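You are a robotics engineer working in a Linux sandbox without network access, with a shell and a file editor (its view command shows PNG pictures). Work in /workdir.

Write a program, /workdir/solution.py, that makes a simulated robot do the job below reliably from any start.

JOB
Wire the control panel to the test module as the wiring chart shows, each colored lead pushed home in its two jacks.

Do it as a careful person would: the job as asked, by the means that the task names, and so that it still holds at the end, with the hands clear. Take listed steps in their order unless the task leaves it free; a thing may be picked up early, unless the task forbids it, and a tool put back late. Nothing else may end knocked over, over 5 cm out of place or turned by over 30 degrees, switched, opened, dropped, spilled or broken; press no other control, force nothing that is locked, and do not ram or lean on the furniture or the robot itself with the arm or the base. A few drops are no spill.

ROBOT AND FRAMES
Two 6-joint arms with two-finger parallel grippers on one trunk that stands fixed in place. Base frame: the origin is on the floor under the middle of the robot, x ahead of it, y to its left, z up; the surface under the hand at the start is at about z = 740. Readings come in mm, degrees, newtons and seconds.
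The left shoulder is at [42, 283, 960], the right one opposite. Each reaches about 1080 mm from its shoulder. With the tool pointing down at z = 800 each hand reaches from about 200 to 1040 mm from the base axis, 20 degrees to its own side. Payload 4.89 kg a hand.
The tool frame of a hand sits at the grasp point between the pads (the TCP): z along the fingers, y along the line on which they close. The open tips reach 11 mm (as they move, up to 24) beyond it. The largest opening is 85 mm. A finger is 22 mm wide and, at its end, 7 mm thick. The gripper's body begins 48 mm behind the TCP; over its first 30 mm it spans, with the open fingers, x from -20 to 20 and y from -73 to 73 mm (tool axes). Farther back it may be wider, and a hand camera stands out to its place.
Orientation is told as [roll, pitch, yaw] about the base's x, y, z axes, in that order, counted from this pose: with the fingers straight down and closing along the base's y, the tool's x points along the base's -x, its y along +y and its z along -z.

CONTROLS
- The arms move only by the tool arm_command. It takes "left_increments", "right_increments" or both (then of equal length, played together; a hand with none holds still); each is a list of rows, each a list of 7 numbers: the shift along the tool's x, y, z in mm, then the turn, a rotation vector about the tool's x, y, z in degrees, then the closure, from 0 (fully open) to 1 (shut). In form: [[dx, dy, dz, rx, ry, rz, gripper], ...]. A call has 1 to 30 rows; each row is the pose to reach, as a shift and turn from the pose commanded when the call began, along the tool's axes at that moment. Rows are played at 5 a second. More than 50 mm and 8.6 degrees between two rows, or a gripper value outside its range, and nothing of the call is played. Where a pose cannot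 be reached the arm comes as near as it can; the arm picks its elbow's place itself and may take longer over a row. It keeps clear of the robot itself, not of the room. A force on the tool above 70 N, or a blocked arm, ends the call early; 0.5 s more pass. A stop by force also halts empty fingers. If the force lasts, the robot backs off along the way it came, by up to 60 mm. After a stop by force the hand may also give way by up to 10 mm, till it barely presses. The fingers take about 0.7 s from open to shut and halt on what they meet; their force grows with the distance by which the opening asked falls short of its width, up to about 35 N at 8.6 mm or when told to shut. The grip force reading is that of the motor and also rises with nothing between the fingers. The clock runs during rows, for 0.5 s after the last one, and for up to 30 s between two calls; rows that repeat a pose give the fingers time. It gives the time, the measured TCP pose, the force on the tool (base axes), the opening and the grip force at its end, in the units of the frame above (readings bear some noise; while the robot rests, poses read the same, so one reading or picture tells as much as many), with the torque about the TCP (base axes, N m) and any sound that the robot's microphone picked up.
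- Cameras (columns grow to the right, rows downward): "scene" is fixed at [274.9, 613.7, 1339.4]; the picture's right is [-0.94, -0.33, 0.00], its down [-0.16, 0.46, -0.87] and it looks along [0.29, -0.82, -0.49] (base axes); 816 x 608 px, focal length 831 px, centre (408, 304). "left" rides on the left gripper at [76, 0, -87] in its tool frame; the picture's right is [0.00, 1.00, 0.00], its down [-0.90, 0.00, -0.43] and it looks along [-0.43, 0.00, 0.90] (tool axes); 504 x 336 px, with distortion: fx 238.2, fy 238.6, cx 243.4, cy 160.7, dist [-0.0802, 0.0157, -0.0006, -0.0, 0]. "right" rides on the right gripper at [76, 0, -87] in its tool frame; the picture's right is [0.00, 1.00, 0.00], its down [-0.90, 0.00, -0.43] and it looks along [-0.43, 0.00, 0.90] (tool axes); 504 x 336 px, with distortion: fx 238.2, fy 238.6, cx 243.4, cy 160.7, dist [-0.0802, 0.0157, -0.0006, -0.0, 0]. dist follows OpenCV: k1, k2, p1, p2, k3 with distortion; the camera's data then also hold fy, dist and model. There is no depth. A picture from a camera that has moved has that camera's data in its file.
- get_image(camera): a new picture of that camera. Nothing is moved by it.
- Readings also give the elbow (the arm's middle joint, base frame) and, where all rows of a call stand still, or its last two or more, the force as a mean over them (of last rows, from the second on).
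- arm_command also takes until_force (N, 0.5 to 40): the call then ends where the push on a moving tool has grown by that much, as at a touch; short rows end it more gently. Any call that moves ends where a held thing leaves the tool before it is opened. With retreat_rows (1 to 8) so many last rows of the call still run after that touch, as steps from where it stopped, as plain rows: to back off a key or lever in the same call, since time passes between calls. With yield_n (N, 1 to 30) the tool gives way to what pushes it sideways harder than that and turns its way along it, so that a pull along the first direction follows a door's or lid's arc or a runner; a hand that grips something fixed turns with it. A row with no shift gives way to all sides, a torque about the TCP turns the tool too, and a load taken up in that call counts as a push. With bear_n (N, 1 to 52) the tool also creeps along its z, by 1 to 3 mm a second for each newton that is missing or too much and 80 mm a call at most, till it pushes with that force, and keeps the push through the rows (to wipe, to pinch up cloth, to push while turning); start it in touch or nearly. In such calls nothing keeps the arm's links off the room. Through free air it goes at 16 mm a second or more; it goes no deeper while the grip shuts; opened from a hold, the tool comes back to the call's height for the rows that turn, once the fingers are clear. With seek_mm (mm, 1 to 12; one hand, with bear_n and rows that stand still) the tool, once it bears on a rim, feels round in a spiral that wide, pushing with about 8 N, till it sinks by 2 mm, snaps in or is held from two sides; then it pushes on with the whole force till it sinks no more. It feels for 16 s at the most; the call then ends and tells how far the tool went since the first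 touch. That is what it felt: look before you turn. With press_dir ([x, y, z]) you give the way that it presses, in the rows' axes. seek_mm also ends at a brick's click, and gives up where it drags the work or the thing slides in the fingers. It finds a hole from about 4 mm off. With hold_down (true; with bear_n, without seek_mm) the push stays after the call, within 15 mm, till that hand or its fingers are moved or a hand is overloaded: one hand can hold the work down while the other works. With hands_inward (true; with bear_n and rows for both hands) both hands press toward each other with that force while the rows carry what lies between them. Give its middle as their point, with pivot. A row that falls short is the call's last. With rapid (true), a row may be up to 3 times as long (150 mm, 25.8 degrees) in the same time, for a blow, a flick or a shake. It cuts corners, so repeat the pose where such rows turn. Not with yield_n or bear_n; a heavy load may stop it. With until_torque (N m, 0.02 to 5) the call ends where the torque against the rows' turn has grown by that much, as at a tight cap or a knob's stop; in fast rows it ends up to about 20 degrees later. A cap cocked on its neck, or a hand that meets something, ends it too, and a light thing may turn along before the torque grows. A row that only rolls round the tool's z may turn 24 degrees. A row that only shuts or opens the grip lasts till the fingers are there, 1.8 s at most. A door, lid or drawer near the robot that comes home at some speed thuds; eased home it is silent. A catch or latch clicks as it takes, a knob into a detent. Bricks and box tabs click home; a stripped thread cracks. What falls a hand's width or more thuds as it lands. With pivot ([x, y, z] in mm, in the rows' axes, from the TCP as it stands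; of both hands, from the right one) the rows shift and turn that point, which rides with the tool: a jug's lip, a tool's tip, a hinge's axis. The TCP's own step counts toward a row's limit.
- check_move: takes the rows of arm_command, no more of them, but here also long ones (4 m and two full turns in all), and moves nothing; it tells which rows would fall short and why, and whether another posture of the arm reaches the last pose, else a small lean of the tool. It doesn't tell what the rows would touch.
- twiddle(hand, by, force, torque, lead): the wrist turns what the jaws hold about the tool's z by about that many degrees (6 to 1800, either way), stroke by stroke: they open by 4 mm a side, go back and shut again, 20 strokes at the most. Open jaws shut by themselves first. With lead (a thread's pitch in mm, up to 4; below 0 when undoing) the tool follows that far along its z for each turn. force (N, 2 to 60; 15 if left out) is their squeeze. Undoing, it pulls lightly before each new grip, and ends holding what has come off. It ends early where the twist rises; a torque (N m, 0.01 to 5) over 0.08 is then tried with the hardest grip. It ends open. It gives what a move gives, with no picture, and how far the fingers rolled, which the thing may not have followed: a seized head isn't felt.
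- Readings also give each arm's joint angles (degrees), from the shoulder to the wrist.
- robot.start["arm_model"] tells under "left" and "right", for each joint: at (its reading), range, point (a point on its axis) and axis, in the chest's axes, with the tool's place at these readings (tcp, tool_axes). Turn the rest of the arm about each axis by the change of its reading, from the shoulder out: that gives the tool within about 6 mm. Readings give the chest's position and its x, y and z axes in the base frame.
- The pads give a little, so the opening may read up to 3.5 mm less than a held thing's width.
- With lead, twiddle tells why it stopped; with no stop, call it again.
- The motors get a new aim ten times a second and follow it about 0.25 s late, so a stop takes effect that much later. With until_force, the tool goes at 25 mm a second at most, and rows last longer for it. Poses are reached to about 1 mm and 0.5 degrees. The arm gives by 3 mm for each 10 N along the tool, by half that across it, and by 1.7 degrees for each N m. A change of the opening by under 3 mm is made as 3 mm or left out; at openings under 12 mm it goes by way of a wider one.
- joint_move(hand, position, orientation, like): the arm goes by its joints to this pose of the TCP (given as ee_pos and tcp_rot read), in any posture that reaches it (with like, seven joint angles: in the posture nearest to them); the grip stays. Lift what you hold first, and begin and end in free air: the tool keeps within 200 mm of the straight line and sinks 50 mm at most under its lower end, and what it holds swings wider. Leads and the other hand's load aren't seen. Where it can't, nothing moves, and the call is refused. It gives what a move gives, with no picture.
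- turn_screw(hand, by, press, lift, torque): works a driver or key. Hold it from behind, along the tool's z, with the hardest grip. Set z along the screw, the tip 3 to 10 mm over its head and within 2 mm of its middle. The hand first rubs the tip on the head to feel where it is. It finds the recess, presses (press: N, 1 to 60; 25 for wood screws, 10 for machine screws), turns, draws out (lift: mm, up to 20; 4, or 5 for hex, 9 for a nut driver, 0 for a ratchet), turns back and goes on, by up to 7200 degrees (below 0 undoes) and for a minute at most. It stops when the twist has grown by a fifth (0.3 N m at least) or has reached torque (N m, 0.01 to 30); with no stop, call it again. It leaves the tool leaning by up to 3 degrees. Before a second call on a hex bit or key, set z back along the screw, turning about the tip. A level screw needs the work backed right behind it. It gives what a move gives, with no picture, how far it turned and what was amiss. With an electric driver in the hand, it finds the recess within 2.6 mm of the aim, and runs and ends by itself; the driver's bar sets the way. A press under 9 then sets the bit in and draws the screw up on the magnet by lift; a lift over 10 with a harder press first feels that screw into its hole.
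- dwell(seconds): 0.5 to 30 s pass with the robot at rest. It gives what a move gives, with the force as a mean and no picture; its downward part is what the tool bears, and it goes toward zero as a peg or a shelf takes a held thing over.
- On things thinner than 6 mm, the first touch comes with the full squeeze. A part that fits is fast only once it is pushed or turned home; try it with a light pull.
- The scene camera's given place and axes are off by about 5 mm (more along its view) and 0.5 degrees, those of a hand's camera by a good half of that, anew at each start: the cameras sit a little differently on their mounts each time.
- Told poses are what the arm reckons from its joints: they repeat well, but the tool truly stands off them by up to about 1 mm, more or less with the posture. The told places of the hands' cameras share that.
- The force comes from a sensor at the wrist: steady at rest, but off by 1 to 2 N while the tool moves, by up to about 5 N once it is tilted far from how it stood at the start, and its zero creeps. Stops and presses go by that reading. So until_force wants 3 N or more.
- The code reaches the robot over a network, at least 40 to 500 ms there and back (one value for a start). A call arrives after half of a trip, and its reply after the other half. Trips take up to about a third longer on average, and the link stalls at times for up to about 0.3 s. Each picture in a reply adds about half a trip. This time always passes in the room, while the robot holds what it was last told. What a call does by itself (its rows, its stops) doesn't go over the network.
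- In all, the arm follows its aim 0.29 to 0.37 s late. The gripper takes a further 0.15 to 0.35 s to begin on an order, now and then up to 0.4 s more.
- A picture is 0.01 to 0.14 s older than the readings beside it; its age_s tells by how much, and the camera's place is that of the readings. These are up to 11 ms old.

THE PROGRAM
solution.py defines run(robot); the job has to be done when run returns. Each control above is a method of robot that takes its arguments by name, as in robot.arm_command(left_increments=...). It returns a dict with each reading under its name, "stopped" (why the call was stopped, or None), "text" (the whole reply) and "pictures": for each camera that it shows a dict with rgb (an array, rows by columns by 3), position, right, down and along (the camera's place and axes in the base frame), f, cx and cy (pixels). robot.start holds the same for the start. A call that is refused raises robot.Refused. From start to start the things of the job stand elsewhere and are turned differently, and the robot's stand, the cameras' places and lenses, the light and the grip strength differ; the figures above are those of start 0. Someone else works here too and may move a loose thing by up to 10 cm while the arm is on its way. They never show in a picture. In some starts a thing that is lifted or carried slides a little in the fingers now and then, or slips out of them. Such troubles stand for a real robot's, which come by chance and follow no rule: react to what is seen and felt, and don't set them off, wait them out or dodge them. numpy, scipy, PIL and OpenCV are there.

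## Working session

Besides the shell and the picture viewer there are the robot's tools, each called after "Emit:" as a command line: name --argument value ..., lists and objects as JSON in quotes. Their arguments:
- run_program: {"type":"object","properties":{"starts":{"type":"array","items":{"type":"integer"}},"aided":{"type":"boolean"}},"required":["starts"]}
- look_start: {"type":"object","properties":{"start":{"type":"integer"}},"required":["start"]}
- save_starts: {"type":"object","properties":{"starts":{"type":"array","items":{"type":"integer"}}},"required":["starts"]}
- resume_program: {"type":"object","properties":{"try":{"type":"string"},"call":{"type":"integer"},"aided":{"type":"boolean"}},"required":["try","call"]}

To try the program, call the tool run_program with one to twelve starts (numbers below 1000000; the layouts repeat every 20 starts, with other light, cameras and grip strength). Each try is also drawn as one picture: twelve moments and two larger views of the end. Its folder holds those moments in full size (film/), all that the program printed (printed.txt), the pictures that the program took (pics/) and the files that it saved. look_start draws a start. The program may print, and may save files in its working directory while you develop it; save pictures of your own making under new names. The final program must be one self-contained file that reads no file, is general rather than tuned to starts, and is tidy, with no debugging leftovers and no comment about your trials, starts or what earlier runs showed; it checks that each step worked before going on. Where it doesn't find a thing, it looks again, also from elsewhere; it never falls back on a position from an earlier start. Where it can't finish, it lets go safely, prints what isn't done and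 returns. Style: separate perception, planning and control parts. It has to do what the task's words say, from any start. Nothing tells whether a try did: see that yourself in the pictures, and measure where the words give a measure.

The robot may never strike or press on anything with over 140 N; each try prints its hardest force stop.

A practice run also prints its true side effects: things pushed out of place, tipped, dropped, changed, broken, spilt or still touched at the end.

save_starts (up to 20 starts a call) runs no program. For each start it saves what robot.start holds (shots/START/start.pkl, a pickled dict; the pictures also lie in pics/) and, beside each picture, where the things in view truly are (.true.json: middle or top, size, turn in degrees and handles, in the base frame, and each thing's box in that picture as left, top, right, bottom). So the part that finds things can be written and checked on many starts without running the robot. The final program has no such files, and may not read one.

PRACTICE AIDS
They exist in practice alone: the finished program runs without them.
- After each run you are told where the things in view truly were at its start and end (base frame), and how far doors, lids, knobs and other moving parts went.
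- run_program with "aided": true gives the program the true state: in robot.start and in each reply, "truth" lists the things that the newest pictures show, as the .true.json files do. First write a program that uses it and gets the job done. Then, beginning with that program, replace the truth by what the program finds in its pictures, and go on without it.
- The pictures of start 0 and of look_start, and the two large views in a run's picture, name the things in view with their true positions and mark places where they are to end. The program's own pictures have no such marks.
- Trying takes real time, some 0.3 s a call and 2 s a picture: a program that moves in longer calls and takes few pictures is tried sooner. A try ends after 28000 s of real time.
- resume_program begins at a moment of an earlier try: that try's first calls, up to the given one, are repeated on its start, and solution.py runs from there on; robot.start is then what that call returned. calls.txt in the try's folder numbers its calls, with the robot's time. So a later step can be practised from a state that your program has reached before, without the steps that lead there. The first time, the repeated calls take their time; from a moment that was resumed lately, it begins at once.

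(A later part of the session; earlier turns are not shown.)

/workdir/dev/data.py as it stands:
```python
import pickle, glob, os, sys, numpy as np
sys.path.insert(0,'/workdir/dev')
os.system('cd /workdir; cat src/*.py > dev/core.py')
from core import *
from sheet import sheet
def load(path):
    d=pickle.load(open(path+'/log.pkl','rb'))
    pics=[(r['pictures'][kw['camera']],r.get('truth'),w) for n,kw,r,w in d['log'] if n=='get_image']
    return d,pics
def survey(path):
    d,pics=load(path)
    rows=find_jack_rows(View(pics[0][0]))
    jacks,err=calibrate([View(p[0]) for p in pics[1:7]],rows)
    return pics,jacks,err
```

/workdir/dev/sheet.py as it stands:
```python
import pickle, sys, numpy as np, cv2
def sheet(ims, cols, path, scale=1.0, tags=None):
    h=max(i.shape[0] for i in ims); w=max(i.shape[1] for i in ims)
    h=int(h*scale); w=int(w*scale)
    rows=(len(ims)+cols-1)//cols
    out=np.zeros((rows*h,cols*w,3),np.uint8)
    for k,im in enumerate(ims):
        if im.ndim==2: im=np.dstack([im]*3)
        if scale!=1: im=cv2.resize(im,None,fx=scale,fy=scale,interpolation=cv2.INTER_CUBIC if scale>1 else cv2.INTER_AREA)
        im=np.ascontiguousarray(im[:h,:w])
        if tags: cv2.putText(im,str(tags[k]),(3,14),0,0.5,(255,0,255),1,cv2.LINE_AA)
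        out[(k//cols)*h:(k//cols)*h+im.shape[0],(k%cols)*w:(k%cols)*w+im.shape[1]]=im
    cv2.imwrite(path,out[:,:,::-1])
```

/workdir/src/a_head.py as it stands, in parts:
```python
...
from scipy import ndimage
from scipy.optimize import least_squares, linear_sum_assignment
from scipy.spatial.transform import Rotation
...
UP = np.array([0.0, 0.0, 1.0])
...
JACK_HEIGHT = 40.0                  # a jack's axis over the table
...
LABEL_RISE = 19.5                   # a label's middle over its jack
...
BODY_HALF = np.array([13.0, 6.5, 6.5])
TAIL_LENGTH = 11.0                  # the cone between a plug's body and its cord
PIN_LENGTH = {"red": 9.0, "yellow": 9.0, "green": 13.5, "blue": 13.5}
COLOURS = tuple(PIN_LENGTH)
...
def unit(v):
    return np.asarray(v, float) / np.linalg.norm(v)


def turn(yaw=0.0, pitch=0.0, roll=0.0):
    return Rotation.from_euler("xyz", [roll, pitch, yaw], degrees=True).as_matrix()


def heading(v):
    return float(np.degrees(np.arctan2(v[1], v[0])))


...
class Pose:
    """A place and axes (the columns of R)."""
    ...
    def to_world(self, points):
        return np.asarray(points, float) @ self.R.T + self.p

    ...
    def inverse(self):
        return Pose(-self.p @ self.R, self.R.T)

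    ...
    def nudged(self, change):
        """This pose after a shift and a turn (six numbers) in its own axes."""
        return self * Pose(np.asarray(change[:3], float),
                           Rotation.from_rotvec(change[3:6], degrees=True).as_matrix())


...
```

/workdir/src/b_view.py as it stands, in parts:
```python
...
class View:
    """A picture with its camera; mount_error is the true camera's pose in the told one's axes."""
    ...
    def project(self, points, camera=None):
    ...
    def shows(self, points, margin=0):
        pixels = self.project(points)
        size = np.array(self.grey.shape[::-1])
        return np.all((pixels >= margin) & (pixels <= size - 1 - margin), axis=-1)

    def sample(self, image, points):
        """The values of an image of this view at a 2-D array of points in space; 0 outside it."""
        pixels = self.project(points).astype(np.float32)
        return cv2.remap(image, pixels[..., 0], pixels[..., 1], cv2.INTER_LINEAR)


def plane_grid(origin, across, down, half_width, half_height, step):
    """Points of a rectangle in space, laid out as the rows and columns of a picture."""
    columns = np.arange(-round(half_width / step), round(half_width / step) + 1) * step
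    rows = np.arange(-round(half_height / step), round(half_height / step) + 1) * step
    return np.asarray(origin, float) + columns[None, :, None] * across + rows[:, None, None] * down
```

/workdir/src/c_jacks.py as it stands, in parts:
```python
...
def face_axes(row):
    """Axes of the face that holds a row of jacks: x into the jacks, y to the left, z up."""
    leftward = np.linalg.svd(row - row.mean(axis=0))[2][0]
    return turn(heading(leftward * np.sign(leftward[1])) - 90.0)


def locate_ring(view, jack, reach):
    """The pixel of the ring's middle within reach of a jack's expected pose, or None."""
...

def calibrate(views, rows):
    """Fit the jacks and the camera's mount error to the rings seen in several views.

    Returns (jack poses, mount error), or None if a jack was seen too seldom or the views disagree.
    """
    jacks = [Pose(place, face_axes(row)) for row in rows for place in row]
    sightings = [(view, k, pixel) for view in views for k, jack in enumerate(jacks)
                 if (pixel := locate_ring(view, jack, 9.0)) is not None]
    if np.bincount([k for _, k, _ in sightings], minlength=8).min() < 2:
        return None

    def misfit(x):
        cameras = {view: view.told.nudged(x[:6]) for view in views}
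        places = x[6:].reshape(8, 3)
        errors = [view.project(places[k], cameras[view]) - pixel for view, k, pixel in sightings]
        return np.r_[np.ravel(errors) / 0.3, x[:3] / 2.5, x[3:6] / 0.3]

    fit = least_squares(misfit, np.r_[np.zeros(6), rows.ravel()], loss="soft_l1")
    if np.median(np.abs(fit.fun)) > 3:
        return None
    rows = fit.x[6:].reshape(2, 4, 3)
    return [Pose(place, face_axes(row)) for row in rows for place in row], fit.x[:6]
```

View /workdir/dev/z.png

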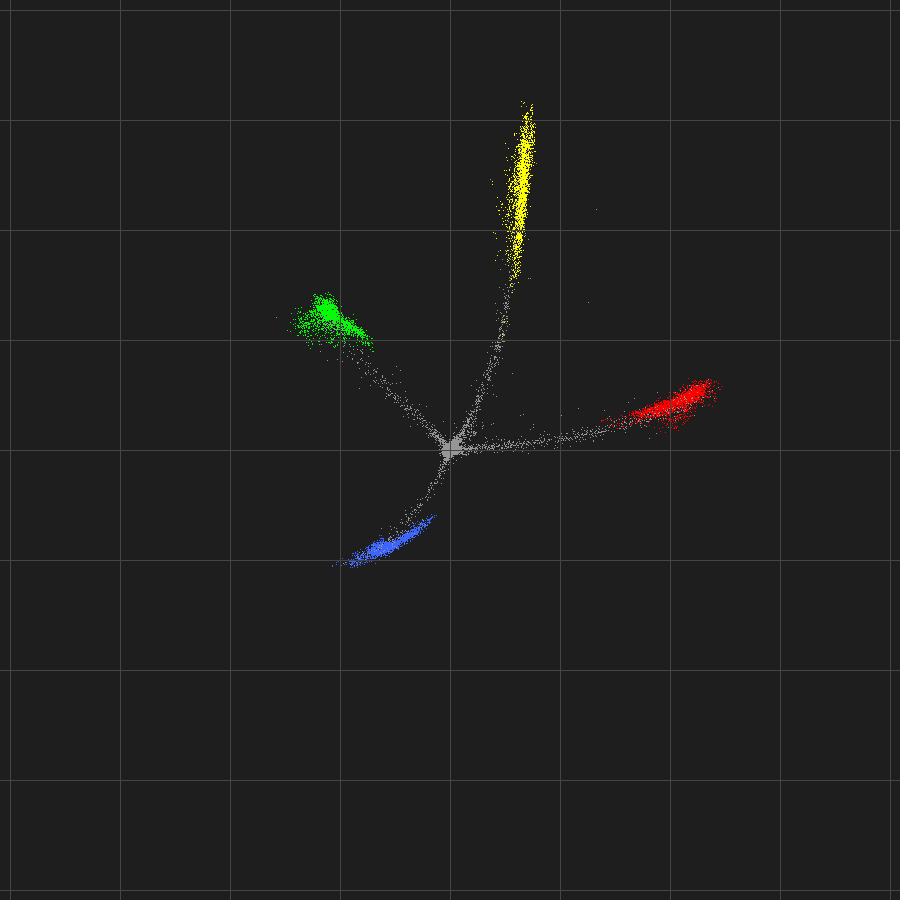

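```bash
cd /workdir; python3 - <<'EOF'
import re
p='src/b_view.py'; s=open(p).read()
s+='''# Each lead's colour as (log R/G, log B/G), counted from the colour of the table.
LEAD_CHROMA = {"red": (1.0, -0.2), "yellow": (0.32, -1.15), "green": (-0.52, -0.58), "blue": (-0.26, 0.42)}


def table_colour(view, front):
    """The table's colour just before the boxes; it sets the white balance for the leads' colours."""
    patch = plane_grid(front.to_world([-70, 0, -JACK_HEIGHT]), front.R[:, 1], front.R[:, 0], 190, 55, 3.0)
    return np.median(view.sample(view.rgb, patch)[view.shows(patch)], axis=0)


def colour_maps(view, table):
    """For each lead colour, a picture from 0 to 1 of how much each pixel is of that colour."""
    logs = np.log(cv2.GaussianBlur(view.rgb, (0, 0), 0.7) / table + 0.03)
    chroma = np.dstack([logs[..., 0] - logs[..., 1], logs[..., 2] - logs[..., 1]])
    length = np.linalg.norm(chroma, axis=2) + 1e-6
    maps = {}
    for colour, typical in LEAD_CHROMA.items():
        along = chroma @ unit(typical)
        strength = np.clip((along / np.linalg.norm(typical) - 0.25) / 0.4, 0, 1)
        off_hue = np.degrees(np.arccos(np.clip(along / length, -1, 1)))
        maps[colour] = (strength * np.clip((38 - off_hue) / 12, 0, 1)).astype(np.float32)
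    return maps


'''
open(p,'w').write(s)
p='src/c_jacks.py'; s=open(p).read()
s=s.replace('''def calibrate(views, rows):
    """Fit the jacks and the camera's mount error to the rings seen in several views.

    Returns (jack poses, mount error), or None if a jack was seen too seldom or the views disagree.
    """
    jacks = [Pose(place, face_axes(row)) for row in rows for place in row]
    sightings = [(view, k, pixel) for view in views for k, jack in enumerate(jacks)
                 if (pixel := locate_ring(view, jack, 9.0)) is not None]
    if np.bincount([k for _, k, _ in sightings], minlength=8).min() < 2:
        return None

    def misfit(x):
        cameras = {view: view.told.nudged(x[:6]) for view in views}
        places = x[6:].reshape(8, 3)
        errors = [view.project(places[k], cameras[view]) - pixel for view, k, pixel in sightings]
        return np.r_[np.ravel(errors) / 0.3, x[:3] / 2.5, x[3:6] / 0.3]

    fit = least_squares(misfit, np.r_[np.zeros(6), rows.ravel()], loss="soft_l1")
    if np.median(np.abs(fit.fun)) > 3:
        return None
    rows = fit.x[6:].reshape(2, 4, 3)
    return [Pose(place, face_axes(row)) for row in rows for place in row], fit.x[:6]
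''','''def jack_poses(rows):
    return [Pose(place, face_axes(row)) for row in rows for place in row]


def calibrate(pictures, rows):
    """Fit the jacks and the camera's mount error to the rings in several pictures.

    Returns (jack poses, mount error), or None if a jack was seen too seldom or the views disagree.
    """
    guess = np.r_[np.zeros(6), rows.ravel()]
    for reach in (16.0, 5.0):
        views = [View(picture, guess[:6]) for picture in pictures]
        sightings = [(view, k, pixel) for view in views
                     for k, jack in enumerate(jack_poses(guess[6:].reshape(2, 4, 3)))
                     if (pixel := locate_ring(view, jack, reach)) is not None]
        if np.bincount([k for _, k, _ in sightings], minlength=8).min() < 2:
            return None

        def misfit(x):
            cameras = {view: view.told.nudged(x[:6]) for view in views}
            places = x[6:].reshape(8, 3)
            errors = [view.project(places[k], cameras[view]) - pixel for view, k, pixel in sightings]
            return np.r_[np.ravel(errors) / 0.3, x[:3] / 2.5, x[3:6] / 0.3]

        fit = least_squares(misfit, guess, loss="soft_l1")
        guess = fit.x
    if np.median(np.abs(fit.fun)) > 3:
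        return None
    return jack_poses(guess[6:].reshape(2, 4, 3)), guess[:6]
''')
open(p,'w').write(s)
EOF
cat > src/d_chart.py <<'EOF'
# ----------------------------------------------------------------------------------------------
# Perception: the wiring chart
# ----------------------------------------------------------------------------------------------
def jack_label(views, jack):
    """The lettering over a jack, dark on light and cropped to its ink, from the most frontal view."""
    middle = jack.p + LABEL_RISE * UP
    view = max((v for v in views if v.shows(middle, 30)), key=lambda v: unit(middle - v.camera.p) @ jack.R[:, 0])
    patch = view.sample(view.grey, plane_grid(middle, -jack.R[:, 1], -UP, 23.0, 7.5, 0.25))
    smooth = cv2.GaussianBlur(patch, (0, 0), 1.5)
    ink = smooth > 0.5 * (np.percentile(smooth, 20) + np.percentile(smooth, 99))
    rows, columns = np.flatnonzero(ink.sum(axis=1) > 3), np.flatnonzero(ink.sum(axis=0) > 1)
    return -patch[rows[0]:rows[-1] + 1, columns[0]:columns[-1] + 1]


def find_bar(mask):
    """The left and right end of the longest thin straight stripe in a mask, or None."""
    blobs, count = ndimage.label(mask)
    bars = []
    for k in 1 + np.flatnonzero(np.bincount(blobs.ravel(), minlength=count + 1)[1:] > 300):
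        points = np.argwhere(blobs == k)[:, ::-1].astype(float)
        middle = points.mean(axis=0)
        along, across = np.linalg.svd(points - middle, full_matrices=False)[2]
        reach = (points - middle) @ along
        if np.ptp(reach) > 90 and ((points - middle) @ across).std() < 5:
            ends = sorted([middle + reach.min() * along, middle + reach.max() * along], key=lambda end: end[0])
            bars.append((np.ptp(reach), ends))
    return max(bars, key=lambda bar: bar[0])[1] if bars else None


def lettering_likeness(label, box):
    """How well a label matches, at any likely size, the lettering within a patch of the chart."""
    best = -1.0
    for height, stretch in itertools.product(range(24, 50, 2), (0.9, 0.95, 1.0, 1.05, 1.1)):
        width = round(label.shape[1] * height / label.shape[0] * stretch)
        sized = cv2.resize(label, (width, height), interpolation=cv2.INTER_AREA)
        sized = cv2.copyMakeBorder(sized, 3, 3, 5, 5, cv2.BORDER_CONSTANT, value=float(np.percentile(label, 90)))
        if sized.shape[0] <= box.shape[0] and sized.shape[1] <= box.shape[1]:
            best = max(best, cv2.matchTemplate(box, sized, cv2.TM_CCOEFF_NORMED).max())
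    return best


def read_chart(view, table, front, labels):
    """Match the words at the ends of the chart's coloured bars with the labels over the jacks.

    Returns {colour: (left jack, right jack)}, or None unless the reading is clear.
    """
    lean = np.radians(25.0)
    across, down = -front.R[:, 1], front.R @ [-np.sin(lean), 0.0, -np.cos(lean)]
    sheet = plane_grid(front.to_world([225, 0, 110]), across, down, 300, 150, 1.0)
    maps = colour_maps(view, table)
    boxes = []
    for colour in COLOURS:
        ends = find_bar(view.sample(maps[colour], sheet) > 0.3)
        if ends is None:
            return None
        for (column, row), outward in zip(ends, (-1, 1)):
            middle = sheet[0, 0] + (column + 58 * outward) * across + row * down
            boxes.append(view.sample(view.grey, plane_grid(middle, across, down, 64, 18, 0.5)))
    likeness = np.array([[lettering_likeness(label, box) for label in labels] for box in boxes])

    readings = []
    for rows in ((0, 4), (4, 0)):
        jacks, margin = np.zeros(8, int), np.inf
        for end, first in enumerate(rows):
            block = likeness[end::2, first:first + 4]
            ranked = sorted(itertools.permutations(range(4)), key=lambda order: -block[range(4), order].sum())
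            jacks[end::2] = first + np.array(ranked[0])
            margin = min(margin, block[range(4), ranked[0]].sum() - block[range(4), ranked[1]].sum())
        readings.append((likeness[range(8), jacks].min(), margin, jacks))
    weakest, margin, jacks = max(readings, key=lambda reading: reading[0])
    print('chart', round(weakest, 2), round(margin, 2))  # DEV
    if weakest < 0.6 or margin < 0.1:
        return None
    return {colour: tuple(sorted(jacks[2 * k:2 * k + 2].tolist())) for k, colour in enumerate(COLOURS)}


EOF
sed -i 's/from scipy.optimize import least_squares, linear_sum_assignment/from scipy.optimize import least_squares/' src/a_head.py
sed -i 's/calibrate(\[View(p\[0\]) for p in pics\[1:7\]\],rows)/calibrate([p[0] for p in pics[1:7]],rows)/' dev/data.py
cat > dev/t_chart.py <<'EOF'
from data import *
import time
for path in sorted(glob.glob('/workdir/runs/005_*')):
    t=time.time()
    pics,jacks,err=survey(path)
    P=np.array([j.p for j in jacks])
    front=Pose(P.mean(0),face_axes(P))
    views=[View(p[0],err) for p in pics[1:7]]
    table=table_colour(View(pics[8][0],err),front)
    labels=[jack_label(views,j) for j in jacks]
    w=read_chart(View(pics[7][0],err),table,front,labels)
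    print(path[-7:],list(w.values()) if w else None,front.p.round(1),np.ptp(P[:,0]).round(1),np.ptp(P[:,2]).round(1),[round(heading(j.R[:,0]),1) for j in jacks[::4]],round(time.time()-t,1))
EOF
cd dev; python3 t_chart.py | paste - -
```

```text
chart 0.3 0.01	_start0 None [ 646.5 -105.3  780. ] 0.7 0.2 [-0.1, -0.2] 4.1
chart 0.26 0.02	start10 None [ 694.  -105.6  780. ] 0.6 0.1 [-0.0, -0.1] 3.8
chart 0.26 0.01	start11 None [644.9  44.5 779.7] 0.6 0.2 [-0.1, -0.1] 3.6
chart 0.28 0.0	start13 None [694.4 -55.6 779.5] 0.5 0.2 [-0.0, -0.1] 3.6
chart 0.28 0.01	start16 None [645.5  -5.1 780.2] 0.4 0.2 [0.0, 0.1] 3.5
chart 0.29 0.01	start17 None [645.3  -4.7 780.1] 0.4 0.1 [-0.1, -0.1] 3.5
chart 0.27 0.01	start18 None [645.3  45.5 780. ] 0.4 0.4 [-0.1, 0.1] 3.5
chart 0.3 0.05	start19 None [645.5  -4.7 780.2] 0.6 0.3 [-0.1, -0.1] 3.5
chart 0.28 0.03	_start2 None [695.8  44.3 779.8] 0.2 0.2 [-0.1, -0.0] 3.5
chart 0.28 0.18	_start3 None [645.   -6.4 779.5] 0.5 0.4 [-0.0, -0.2] 3.4
chart 0.26 0.26	_start6 None [694.4  45.3 780.1] 0.4 0.1 [0.1, 0.1] 3.5
chart 0.3 0.0	_start9 None [694.1  44.3 780.2] 0.5 0.4 [0.1, -0.2] 3.6
```

```bash
cd /workdir/dev; cat > t2.py <<'EOF'
from data import *
import core
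pics,jacks,err=survey('/workdir/runs/005_start17')
P=np.array([j.p for j in jacks]); front=Pose(P.mean(0),face_axes(P))
views=[View(p[0],err) for p in pics[1:7]]
table=table_colour(View(pics[8][0],err),front)
labels=[jack_label(views,j) for j in jacks]
B=[]
o=core.lettering_likeness
def spy(l,b):
    if l is labels[0]: B.append(b)
    return o(l,b)
core.lettering_likeness=spy
read_chart(View(pics[7][0],err),table,front,labels)
print([l.shape for l in labels])
sheet([b.astype(np.uint8) for b in B]+[(255+l).astype(np.uint8) for l in labels],4,'z.png')
EOF
python3 t2.py
```

```text
chart 0.29 0.01
[(48, 44), (48, 43), (49, 44), (50, 43), (35, 160), (36, 160), (32, 160), (36, 160)]
```

View /workdir/dev/z.png

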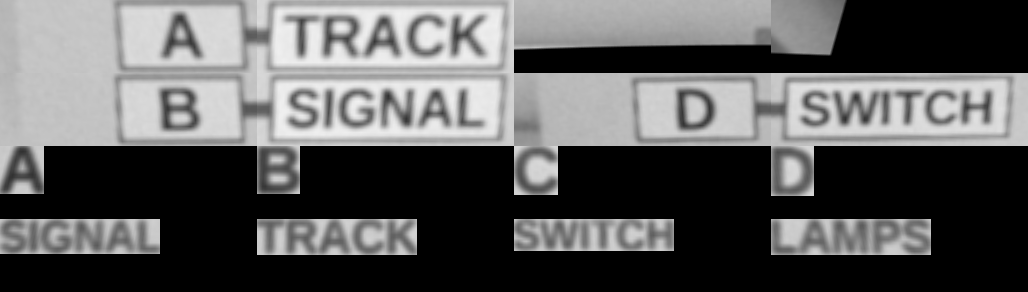

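```bash
cd /workdir; python3 - <<'EOF'
p='src/d_chart.py'; s=open(p).read()
s=s.replace('''def find_bar(mask):
    """The left and right end of the longest thin straight stripe in a mask, or None."""''','''def find_bar(mask, paper):
    """The left and right end of the longest thin straight stripe with paper on both sides, or None."""''')
s=s.replace('''        if np.ptp(reach) > 90 and ((points - middle) @ across).std() < 5:
''','''        flanks = [ndimage.map_coordinates(paper, (points + side * across).T[::-1], order=0).mean() for side in (-11, 11)]
        if np.ptp(reach) > 90 and ((points - middle) @ across).std() < 5 and min(flanks) > 0.5:
''')
s=s.replace('''    boxes = []
    for colour in COLOURS:
        ends = find_bar(view.sample(maps[colour], sheet) > 0.3)
''','''    grey = view.sample(view.grey, sheet)
    paper = (grey > 0.65 * np.percentile(grey, 75)) & (view.sample(sum(maps.values()), sheet) < 0.3)
    boxes = []
    for colour in COLOURS:
        ends = find_bar(view.sample(maps[colour], sheet) > 0.3, paper.astype(float))
''')
open(p,'w').write(s)
EOF
cd dev; python3 t_chart.py | paste - - | cut -c1-80
cd ..; cat > src/e_plugs.py <<'EOF'
# ----------------------------------------------------------------------------------------------
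# Perception: the plugs.  A plug's pose sits in the middle of its body, with x toward the pin.
# ----------------------------------------------------------------------------------------------
BODY_POINTS = np.array([np.multiply(corner, BODY_HALF - 0.9 * (np.arange(3) != full))
                        for corner in itertools.product((-1, 1), repeat=3) for full in range(3)])
TAIL_POINTS = np.array([(x, radius * np.cos(a), radius * np.sin(a))
                        for x, radius in ((-BODY_HALF[0], 4.0), (-BODY_HALF[0] - TAIL_LENGTH, 2.4))
                        for a in np.arange(12) * np.pi / 6])


class LeadView:
    """A view together with its maps of the leads' colours."""

    def __init__(self, view, table):
        self.view = view
        self.maps = colour_maps(view, table)
        dark = cv2.GaussianBlur(view.grey, (0, 0), 1.0) < 0.3 * table.mean()
        dark[:int(view.centre[1]) + 15] = False
        fingers = ndimage.binary_opening(dark & (sum(self.maps.values()) < 0.5), iterations=2)
        self.fingers = ndimage.binary_dilation(fingers, iterations=2).astype(np.float32)

    def other_colours(self, colour):
        return np.max([self.maps[c] for c in COLOURS if c != colour], axis=0)


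def plug_outline(view, pose, pixels):
    """How far (in pixels) each pixel lies inside the outline of a plug's body and tail."""
    depths = []
    for points in (BODY_POINTS, TAIL_POINTS):
        shown = view.project(pose.to_world(points))
        hull = shown[cv2.convexHull(shown.astype(np.float32), returnPoints=False).ravel()]
        edges = np.roll(hull, -1, axis=0) - hull
        inward = np.c_[-edges[:, 1], edges[:, 0]] / (np.linalg.norm(edges, axis=1)[:, None] + 1e-9)
        depths.append((pixels @ inward.T - (hull * inward).sum(axis=1)).min(axis=1))
    return np.maximum(*depths)


def pixels_round(view, pose, margin):
    """The pixels in a box round a plug's outline."""
    shown = view.project(pose.to_world(np.r_[BODY_POINTS, TAIL_POINTS]))
    size = np.array(view.grey.shape[::-1])
    low = np.clip(shown.min(axis=0) - margin, 0, size).astype(int)
    high = np.clip(shown.max(axis=0) + margin + 1, 0, size).astype(int)
    return np.mgrid[low[0]:high[0], low[1]:high[1]].reshape(2, -1).T


@dataclass
class PlugFit:
    pose: Pose
    filled: float       # share of the outline, where not hidden, that has the plug's colour
    misfit: float       # area on which outline and colour disagree, as a share of the outline's
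    tail: float         # share of the tail that has the plug's colour or is hidden

    @property
    def sound(self):
        return self.filled > 0.75 and self.misfit < 0.45 and self.tail > 0.5


def fit_plug(looks, colour, prior, spread, start=None):
    """Fit a plug's outline to its colour in some views; spread is how well the prior is known."""
    others = [ndimage.maximum_filter(look.other_colours(colour), 3) for look in looks]
    change = np.zeros(7)
    if start is not None:
        offset = prior.inverse() * start
        change[:6] = np.r_[offset.p, Rotation.from_matrix(offset.R).as_rotvec(degrees=True)]

    def gather(margin):
        pose, samples = prior.nudged(change), []
        for look, other in zip(looks, others):
            pixels = pixels_round(look.view, pose, margin)
            neck, end = look.view.project(pose.to_world([[-BODY_HALF[0], 0, 0], [-BODY_HALF[0] - TAIL_LENGTH, 0, 0]]))
            keep = (plug_outline(look.view, pose, pixels) > -margin) & ((pixels - end) @ (neck - end) > 0)
            index = tuple(pixels[keep].T[::-1])
            samples.append((look.view, pixels[keep], look.maps[colour][index], 1 - other[index]))
        return samples

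    def drawn(x, view, pixels, softness):
        return 0.5 + 0.5 * np.tanh((plug_outline(view, prior.nudged(x), pixels) + x[6]) / softness)

    def misfit(x, samples, softness):
        errors = [(drawn(x, view, pixels, softness) - seen) * weight for view, pixels, seen, weight in samples]
        return np.concatenate(errors + [x / np.r_[spread, 0.5] * 0.7])

    for margin, softness in ((9, 3.0), (5, 1.5), (4, 1.1)):
        samples = gather(margin)
        change = least_squares(misfit, change, args=(samples, softness), x_scale=[1, 1, 1, 4, 4, 4, 0.5],
                               diff_step=None, xtol=1e-3, ftol=1e-4, max_nfev=20).x
    pose = prior.nudged(change)
    model, seen, weight = np.concatenate([[drawn(change, view, pixels, 1.1), seen, weight]
                                          for view, pixels, seen, weight in gather(4)], axis=1)
    area = (model * weight).sum() + 10.0
    tail = pose.to_world([[(-BODY_HALF[0] - k, 0, 0) for k in np.linspace(4, TAIL_LENGTH + 3, 8)]])
    covered = np.mean([look.view.sample(np.maximum(look.maps[colour], other), tail) for look, other in zip(looks, others)])
    return PlugFit(pose, (model * seen * weight).sum() / area, (np.abs(model - seen) * weight).sum() / area, covered)


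def plug_template(yaw):
    """Weights that answer to a plug seen from above: its body and tail against what borders them."""
    grid = plane_grid(np.zeros(3), np.array([0, 1.0, 0]), np.array([1.0, 0, 0]), 34, 34, 1.0) @ turn(yaw)
    x, y = grid[..., 0], np.abs(grid[..., 1])
    inside = ((np.abs(x) < 12) & (y < 5.5)) | ((x < 0) & (x > -30) & (y < 2))
    near = ((np.abs(x) < 16) & (y < 9.5)) | ((x < 0) & (y < 5))
    border = (x < 27) & (x > -28) & (y < 14) & ~near
    return (inside / inside.sum() - 0.8 * border / border.sum()).astype(np.float32)


PLUG_TEMPLATES = {yaw: plug_template(yaw) for yaw in range(-180, 180, 12)}


def spot_plugs(look, colour, area, height):
    """Likely poses, best first, of plugs that lie at a height on a grid of 1 mm (rows along x)."""
    points = np.dstack([area[..., :2], np.full(area.shape[:2], height)])
    own = look.view.sample(look.maps[colour], points)
    evidence = np.maximum(own, 0.5 * look.view.sample(look.other_colours(colour), points))
    scores = np.array([cv2.filter2D(evidence, -1, t, borderType=cv2.BORDER_CONSTANT) for t in PLUG_TEMPLATES.values()])
    best = scores.max(axis=0) * (cv2.blur(own, (11, 11)) > 0.3)
    peaks = sorted(np.argwhere((best == ndimage.maximum_filter(best, 19)) & (best > 0.45)), key=lambda ij: -best[tuple(ij)])
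    yaws = list(PLUG_TEMPLATES)
    return [Pose(points[i, j], turn(yaws[scores[:, i, j].argmax()])) for i, j in peaks[:6]]


LYING_SPREAD = np.array([10.0, 10.0, 2.0, 6.0, 4.0, 20.0])


def confirm_plug(looks, colour, guess):
    """The best fit of a lying plug near a guess, trying both ways round."""
    fits = [fit_plug(looks, colour, guess.nudged([0, 0, 0, 0, 0, yaw]), LYING_SPREAD) for yaw in (0, 180)]
    return min(fits, key=lambda fit: fit.misfit - 0.3 * fit.tail)


EOF
cat > dev/t_plug.py <<'EOF'
from data import *
import time
def true_pose(t):
    col=t['name'].split()[0]; P=Pose(np.array(t['centre']),turn(t['yaw']+90))
    return col,P.nudged([(TAIL_LENGTH-PIN_LENGTH[col])/2,0,0,0,0,0])
if __name__=='__main__':
  E=[];E2=[]
  for path in sorted(glob.glob('/workdir/runs/005_*')):
    pics,jacks,err=survey(path)
    P=np.array([j.p for j in jacks]); front=Pose(P.mean(0),face_axes(P))
    table=table_colour(View(pics[8][0],err),front)
    look=LeadView(View(pics[8][0],err),table)
    T=[true_pose(t) for t in pics[9][1] if t['name'].endswith('plug')]
    zt=front.p[2]-40+6.5
    area=plane_grid(front.p-[160,0,0],np.array([0,1.,0]),np.array([1.,0,0]),420,158,1.0)
    t0=time.time(); out=[]
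    for col in COLOURS:
        for g in spot_plugs(look,col,area,zt):
            f=confirm_plug([look],col,g)
            d=min(((t.inverse()*f.pose) for c,t in T if c==col),key=lambda d:np.linalg.norm(d.p))
            if np.linalg.norm(d.p)<8: E.append(np.r_[d.p,heading(d.R[:,0]),f.filled,f.misfit,f.tail])
            else: out.append((col,f.pose.p.round().tolist(),np.round([f.filled,f.misfit,f.tail],2).tolist()))
    t1=time.time()
    for k,(col,t) in enumerate(T[1::2]):
        looks=[LeadView(View(pics[10+2*k+i][0],err),table) for i in (0,1)]
        f=fit_plug(looks,col,Pose(t.p+[2,-2,0],t.R@turn(5)),LYING_SPREAD); d=t.inverse()*f.pose
        E2.append(np.r_[d.p,Rotation.from_matrix(d.R).as_rotvec(degrees=True),f.filled,f.misfit,f.tail,COLOURS.index(col)])
    print(path[-7:],len(E),out,round(t1-t0,1),round(time.time()-t1,1))
  np.set_printoptions(precision=2,suppress=True,linewidth=150)
  for e in (np.array(E),np.array(E2)):
    print(e.mean(0),e.std(0),e.min(0),e.max(0),sep='\n')
  E2=np.array(E2)
  for k in range(4): print(COLOURS[k],E2[E2[:,-1]==k].mean(0))
EOF
cd dev; python3 t_plug.py
```

```text
chart 0.87 0.38	_start0 [(0, 5), (2, 7), (1, 4), (3, 6)] [ 646.5 -105.3  780. ] 
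chart 0.91 0.36	start10 [(0, 5), (2, 7), (1, 4), (3, 6)] [ 694.  -105.6  780. ] 
chart 0.89 0.34	start11 [(0, 5), (2, 7), (1, 4), (3, 6)] [644.9  44.5 779.7] 0.6
chart 0.89 0.33	start13 [(0, 5), (2, 7), (1, 4), (3, 6)] [694.4 -55.6 779.5] 0.5
chart 0.92 0.31	start16 [(0, 5), (2, 7), (1, 4), (3, 6)] [645.5  -5.1 780.2] 0.4
chart 0.91 0.35	start17 [(0, 5), (2, 7), (1, 4), (3, 6)] [645.3  -4.7 780.1] 0.4
chart 0.92 0.33	start18 [(0, 5), (2, 7), (1, 4), (3, 6)] [645.3  45.5 780. ] 0.4
chart 0.91 0.36	start19 [(0, 5), (2, 7), (1, 4), (3, 6)] [645.5  -4.7 780.2] 0.6
chart 0.91 0.31	_start2 [(0, 5), (2, 7), (1, 4), (3, 6)] [695.8  44.3 779.8] 0.2
chart 0.92 0.38	_start3 [(0, 5), (2, 7), (1, 4), (3, 6)] [645.   -6.4 779.5] 0.5
chart 0.92 0.37	_start6 [(0, 5), (2, 7), (1, 4), (3, 6)] [694.4  45.3 780.1] 0.4
chart 0.89 0.33	_start9 [(0, 5), (2, 7), (1, 4), (3, 6)] [694.1  44.3 780.2] 0.5
_start0 8 [('red', [556.0, -475.0, 746.0], [0.63, 0.41, 0.87]), ('red', [555.0, -474.0, 746.0], [0.63, 0.42, 0.88]), ('red', [554.0, -437.0, 747.0], [0.58, 0.56, 0.58]), ('red', [571.0, -441.0, 747.0], [0.55, 0.53, 1.0]), ('blue', [568.0, -467.0, 747.0], [0.76, 0.23, 0.89]), ('blue', [524.0, -317.0, 746.0], [0.56, 0.67, 0.99]), ('blue', [421.0, -293.0, 745.0], [0.52, 0.68, 1.0]), ('blue', [542.0, -262.0, 746.0], [0.51, 0.76, 1.0])] 3.7 0.6
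start10 16 [('red', [477.0, 22.0, 746.0], [0.61, 0.56, 0.6]), ('red', [594.0, -458.0, 746.0], [0.59, 0.41, 0.63]), ('red', [599.0, -440.0, 747.0], [0.57, 0.55, 0.56]), ('red', [617.0, -442.0, 747.0], [0.55, 0.52, 1.0]), ('yellow', [478.0, -209.0, 746.0], [0.57, 0.6, 0.68]), ('yellow', [507.0, -216.0, 747.0], [0.64, 0.42, 1.0]), ('green', [475.0, 22.0, 746.0], [0.55, 0.51, 0.98]), ('blue', [615.0, -468.0, 746.0], [0.8, 0.21, 0.62]), ('blue', [478.0, -210.0, 746.0], [0.66, 0.41, 1.0]), ('blue', [473.0, -273.0, 745.0], [0.56, 0.71, 1.0])] 4.1 0.6
start11 24 [('red', [442.0, 75.0, 746.0], [0.59, 0.43, 1.0]), ('red', [419.0, 137.0, 745.0], [0.53, 0.58, 0.97]), ('yellow', [421.0, 74.0, 746.0], [0.62, 0.42, 0.88]), ('yellow', [440.0, 75.0, 746.0], [0.62, 0.45, 1.0]), ('yellow', [518.0, 72.0, 746.0], [0.59, 0.43, 0.91]), ('blue', [566.0, -318.0, 746.0], [0.78, 0.22, 0.62]), ('blue', [419.0, -117.0, 746.0], [0.54, 0.66, 0.99]), ('blue', [474.0, -138.0, 746.0], [0.51, 0.77, 1.0]), ('blue', [494.0, -84.0, 746.0], [0.51, 0.76, 1.0])] 3.6 0.6
start13 32 [('red', [478.0, 60.0, 746.0], [0.58, 0.41, 0.76]), ('green', [475.0, 59.0, 745.0], [0.61, 0.43, 0.86]), ('blue', [616.0, -419.0, 746.0], [0.71, 0.3, 0.5]), ('blue', [470.0, -193.0, 745.0], [0.53, 0.71, 1.0]), ('blue', [555.0, -219.0, 745.0], [0.52, 0.75, 1.0]), ('blue', [498.0, -200.0, 746.0], [0.51, 0.79, 1.0])] 3.1 0.6
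start16 40 [('blue', [568.0, -369.0, 747.0], [0.78, 0.22, 0.58]), ('blue', [507.0, -345.0, 746.0], [0.52, 0.74, 0.98]), ('blue', [437.0, -304.0, 745.0], [0.68, 0.38, 0.75]), ('blue', [562.0, -299.0, 746.0], [0.47, 0.95, 0.99])] 2.8 0.5
start17 48 [('red', [555.0, -379.0, 746.0], [0.56, 0.48, 0.77]), ('red', [557.0, -379.0, 747.0], [0.55, 0.53, 0.4]), ('red', [552.0, -337.0, 746.0], [0.54, 0.63, 0.54]), ('blue', [566.0, -369.0, 747.0], [0.78, 0.2, 0.73]), ('blue', [487.0, -191.0, 746.0], [0.53, 0.72, 1.0]), ('blue', [421.0, -187.0, 746.0], [0.52, 0.71, 1.0]), ('blue', [419.0, -245.0, 745.0], [0.51, 0.77, 1.0])] 3.3 0.6
start18 56 [('blue', [566.0, -318.0, 746.0], [0.76, 0.25, 0.54]), ('blue', [492.0, -203.0, 746.0], [0.54, 0.77, 1.0]), ('blue', [481.0, -203.0, 746.0], [0.54, 0.76, 0.98]), ('blue', [417.0, -212.0, 745.0], [0.55, 0.7, 0.9])] 2.8 0.5
start19 64 [('red', [552.0, -337.0, 747.0], [0.57, 0.58, 0.58]), ('red', [548.0, -368.0, 747.0], [0.57, 0.43, 0.58]), ('red', [554.0, -373.0, 746.0], [0.53, 0.53, 0.83]), ('red', [565.0, -335.0, 747.0], [0.58, 0.5, 0.5]), ('blue', [567.0, -370.0, 747.0], [0.78, 0.2, 0.56]), ('blue', [491.0, -256.0, 746.0], [0.54, 0.72, 0.99]), ('blue', [415.0, -288.0, 746.0], [0.6, 0.62, 0.79]), ('blue', [419.0, -223.0, 746.0], [0.55, 0.65, 1.0])] 3.5 0.6
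_start2 72 [('red', [476.0, -2.0, 746.0], [0.55, 0.47, 0.94]), ('red', [606.0, -326.0, 746.0], [0.56, 0.49, 0.75]), ('red', [606.0, -324.0, 746.0], [0.56, 0.49, 0.75]), ('red', [603.0, -289.0, 746.0], [0.52, 0.65, 0.49]), ('yellow', [478.0, -2.0, 746.0], [0.67, 0.38, 1.0]), ('yellow', [524.0, 6.0, 746.0], [0.6, 0.43, 0.98]), ('blue', [618.0, -320.0, 746.0], [0.76, 0.23, 0.72]), ('blue', [588.0, -135.0, 746.0], [0.47, 0.76, 0.98])] 3.5 0.6
_start3 80 [('red', [553.0, -377.0, 746.0], [0.58, 0.47, 0.57]), ('red', [551.0, -341.0, 746.0], [0.6, 0.52, 0.61]), ('red', [553.0, -377.0, 745.0], [0.58, 0.47, 0.56]), ('red', [564.0, -336.0, 746.0], [0.61, 0.45, 0.56]), ('yellow', [423.0, -71.0, 746.0], [0.52, 0.78, 1.0]), ('yellow', [445.0, -66.0, 746.0], [0.54, 0.77, 1.0]), ('yellow', [421.0, -12.0, 745.0], [0.55, 0.72, 0.99]), ('blue', [566.0, -370.0, 746.0], [0.79, 0.2, 0.77]), ('blue', [414.0, -172.0, 745.0], [0.57, 0.66, 1.0]), ('blue', [412.0, -246.0, 745.0], [0.57, 0.63, 1.0]), ('blue', [449.0, -219.0, 745.0], [0.56, 0.69, 1.0])] 4.1 0.6
_start6 88 [('red', [602.0, -288.0, 747.0], [0.59, 0.55, 0.57]), ('red', [596.0, -310.0, 746.0], [0.58, 0.41, 0.62]), ('red', [488.0, 115.0, 746.0], [0.57, 0.66, 1.0]), ('red', [505.0, 118.0, 746.0], [0.58, 0.5, 0.96]), ('yellow', [505.0, 117.0, 746.0], [0.59, 0.44, 0.97]), ('yellow', [481.0, 55.0, 746.0], [0.48, 0.74, 1.0]), ('green', [477.0, 217.0, 746.0], [0.5, 0.76, 1.0]), ('blue', [617.0, -318.0, 747.0], [0.81, 0.21, 0.65]), ('blue', [476.0, -152.0, 745.0], [0.56, 0.73, 1.0]), ('blue', [475.0, -93.0, 746.0], [0.56, 0.67, 1.0])] 4.0 0.6
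_start9 96 [('red', [603.0, -326.0, 747.0], [0.56, 0.48, 0.77]), ('red', [603.0, -326.0, 746.0], [0.57, 0.47, 0.83]), ('red', [470.0, 41.0, 746.0], [0.52, 0.66, 0.95]), ('red', [601.0, -288.0, 747.0], [0.55, 0.6, 0.56]), ('blue', [616.0, -320.0, 747.0], [0.76, 0.21, 0.79]), ('blue', [461.0, -178.0, 746.0], [0.57, 0.59, 1.0]), ('blue', [489.0, -155.0, 746.0], [0.55, 0.71, 1.0])] 3.2 0.6
[-1.27  0.1   0.37  0.17  0.84  0.14  0.97]
[0.92 0.71 0.31 1.27 0.02 0.02 0.04]
[-3.26 -1.62 -0.58 -3.29  0.8   0.08  0.83]
[1.65 2.02 0.79 5.27 0.9  0.18 1.  ]
[-0.86  0.01 -0.11  0.14  2.43 -0.17  0.92  0.09  1.    1.5 ]
[0.7  0.66 0.52 0.77 1.17 0.37 0.   0.01 0.   1.12]
[-2.09 -1.67 -1.14 -2.92 -1.29 -0.96  0.92  0.06  1.    0.  ]
[0.71 1.4  0.92 2.09 4.92 0.5  0.95 0.1  1.   3.  ]
red [-0.95 -0.09  0.11  0.45  1.93 -0.21  0.93  0.08  1.    0.  ]
yellow [-0.69 -0.02 -0.09  0.    2.03 -0.29  0.92  0.08  1.    1.  ]
green [-0.7   0.1  -0.13  0.12  2.11 -0.14  0.92  0.09  1.    2.  ]
blue [-1.1   0.04 -0.32 -0.02  3.64 -0.05  0.92  0.09  1.    3.  ]
```

```bash
cd /workdir && ls -la . src dev
```

```text
.:
total 52
drwxr-xr-x  8 agent agent  4096 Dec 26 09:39 .
drwxr-xr-x 22 root  root   4096 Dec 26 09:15 ..
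drwxr-xr-x  2 agent agent  4096 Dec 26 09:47 dev
drwxr-xr-x  2 agent agent  4096 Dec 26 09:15 pics
drwxr-xr-x 17 agent agent  4096 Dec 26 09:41 runs
drwxr-xr-x 22 agent agent  4096 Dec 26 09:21 shots
-rw-r--r--  1 agent agent 14788 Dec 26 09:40 solution.py
drwxr-xr-x  2 agent agent  4096 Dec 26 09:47 src
drwxr-xr-x  3 agent agent  4096 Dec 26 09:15 start0

dev:
total 14672
drwxr-xr-x 2 agent agent    4096 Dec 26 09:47 .
drwxr-xr-x 8 agent agent    4096 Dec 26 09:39 ..
-rw-r--r-- 1 agent agent    1769 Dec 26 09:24 base.py
-rw-r--r-- 1 agent agent    1429 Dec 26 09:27 cam.py
-rw-r--r-- 1 agent agent   25244 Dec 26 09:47 core.py
-rw-r--r-- 1 agent agent     517 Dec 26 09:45 data.py
-rw-r--r-- 1 agent agent    1118 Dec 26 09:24 e1.py
-rw-r--r-- 1 agent agent    2397 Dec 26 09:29 e2.py
-rw-r--r-- 1 agent agent    1300 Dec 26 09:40 e3.py
-rw-r--r-- 1 agent agent     923 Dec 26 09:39 rec.py
-rw-r--r-- 1 agent agent 2883970 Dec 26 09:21 scenes0.png
-rw-r--r-- 1 agent agent 2775975 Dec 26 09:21 scenes1.png
-rw-r--r-- 1 agent agent 3068343 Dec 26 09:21 scenes2.png
-rw-r--r-- 1 agent agent 3054123 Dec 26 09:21 scenes3.png
-rw-r--r-- 1 agent agent 2964665 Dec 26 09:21 scenes4.png
-rw-r--r-- 1 agent agent     716 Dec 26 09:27 sheet.py
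-rw-r--r-- 1 agent agent     587 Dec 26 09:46 t2.py
-rw-r--r-- 1 agent agent     604 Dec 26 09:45 t_chart.py
-rw-r--r-- 1 agent agent    1550 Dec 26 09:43 t_col.py
-rw-r--r-- 1 agent agent    1792 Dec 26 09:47 t_plug.py
-rw-r--r-- 1 agent agent  177188 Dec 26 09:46 z.png

src:
total 44
drwxr-xr-x 2 agent agent 4096 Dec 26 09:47 .
drwxr-xr-x 8 agent agent 4096 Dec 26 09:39 ..
-rw-r--r-- 1 agent agent 2817 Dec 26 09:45 a_head.py
-rw-r--r-- 1 agent agent 3949 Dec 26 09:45 b_view.py
-rw-r--r-- 1 agent agent 4753 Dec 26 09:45 c_jacks.py
-rw-r--r-- 1 agent agent 4490 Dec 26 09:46 d_chart.py
-rw-r--r-- 1 agent agent 6809 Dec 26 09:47 e_plugs.py
-rw-r--r-- 1 agent agent 2426 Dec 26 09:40 g_arm.py
```

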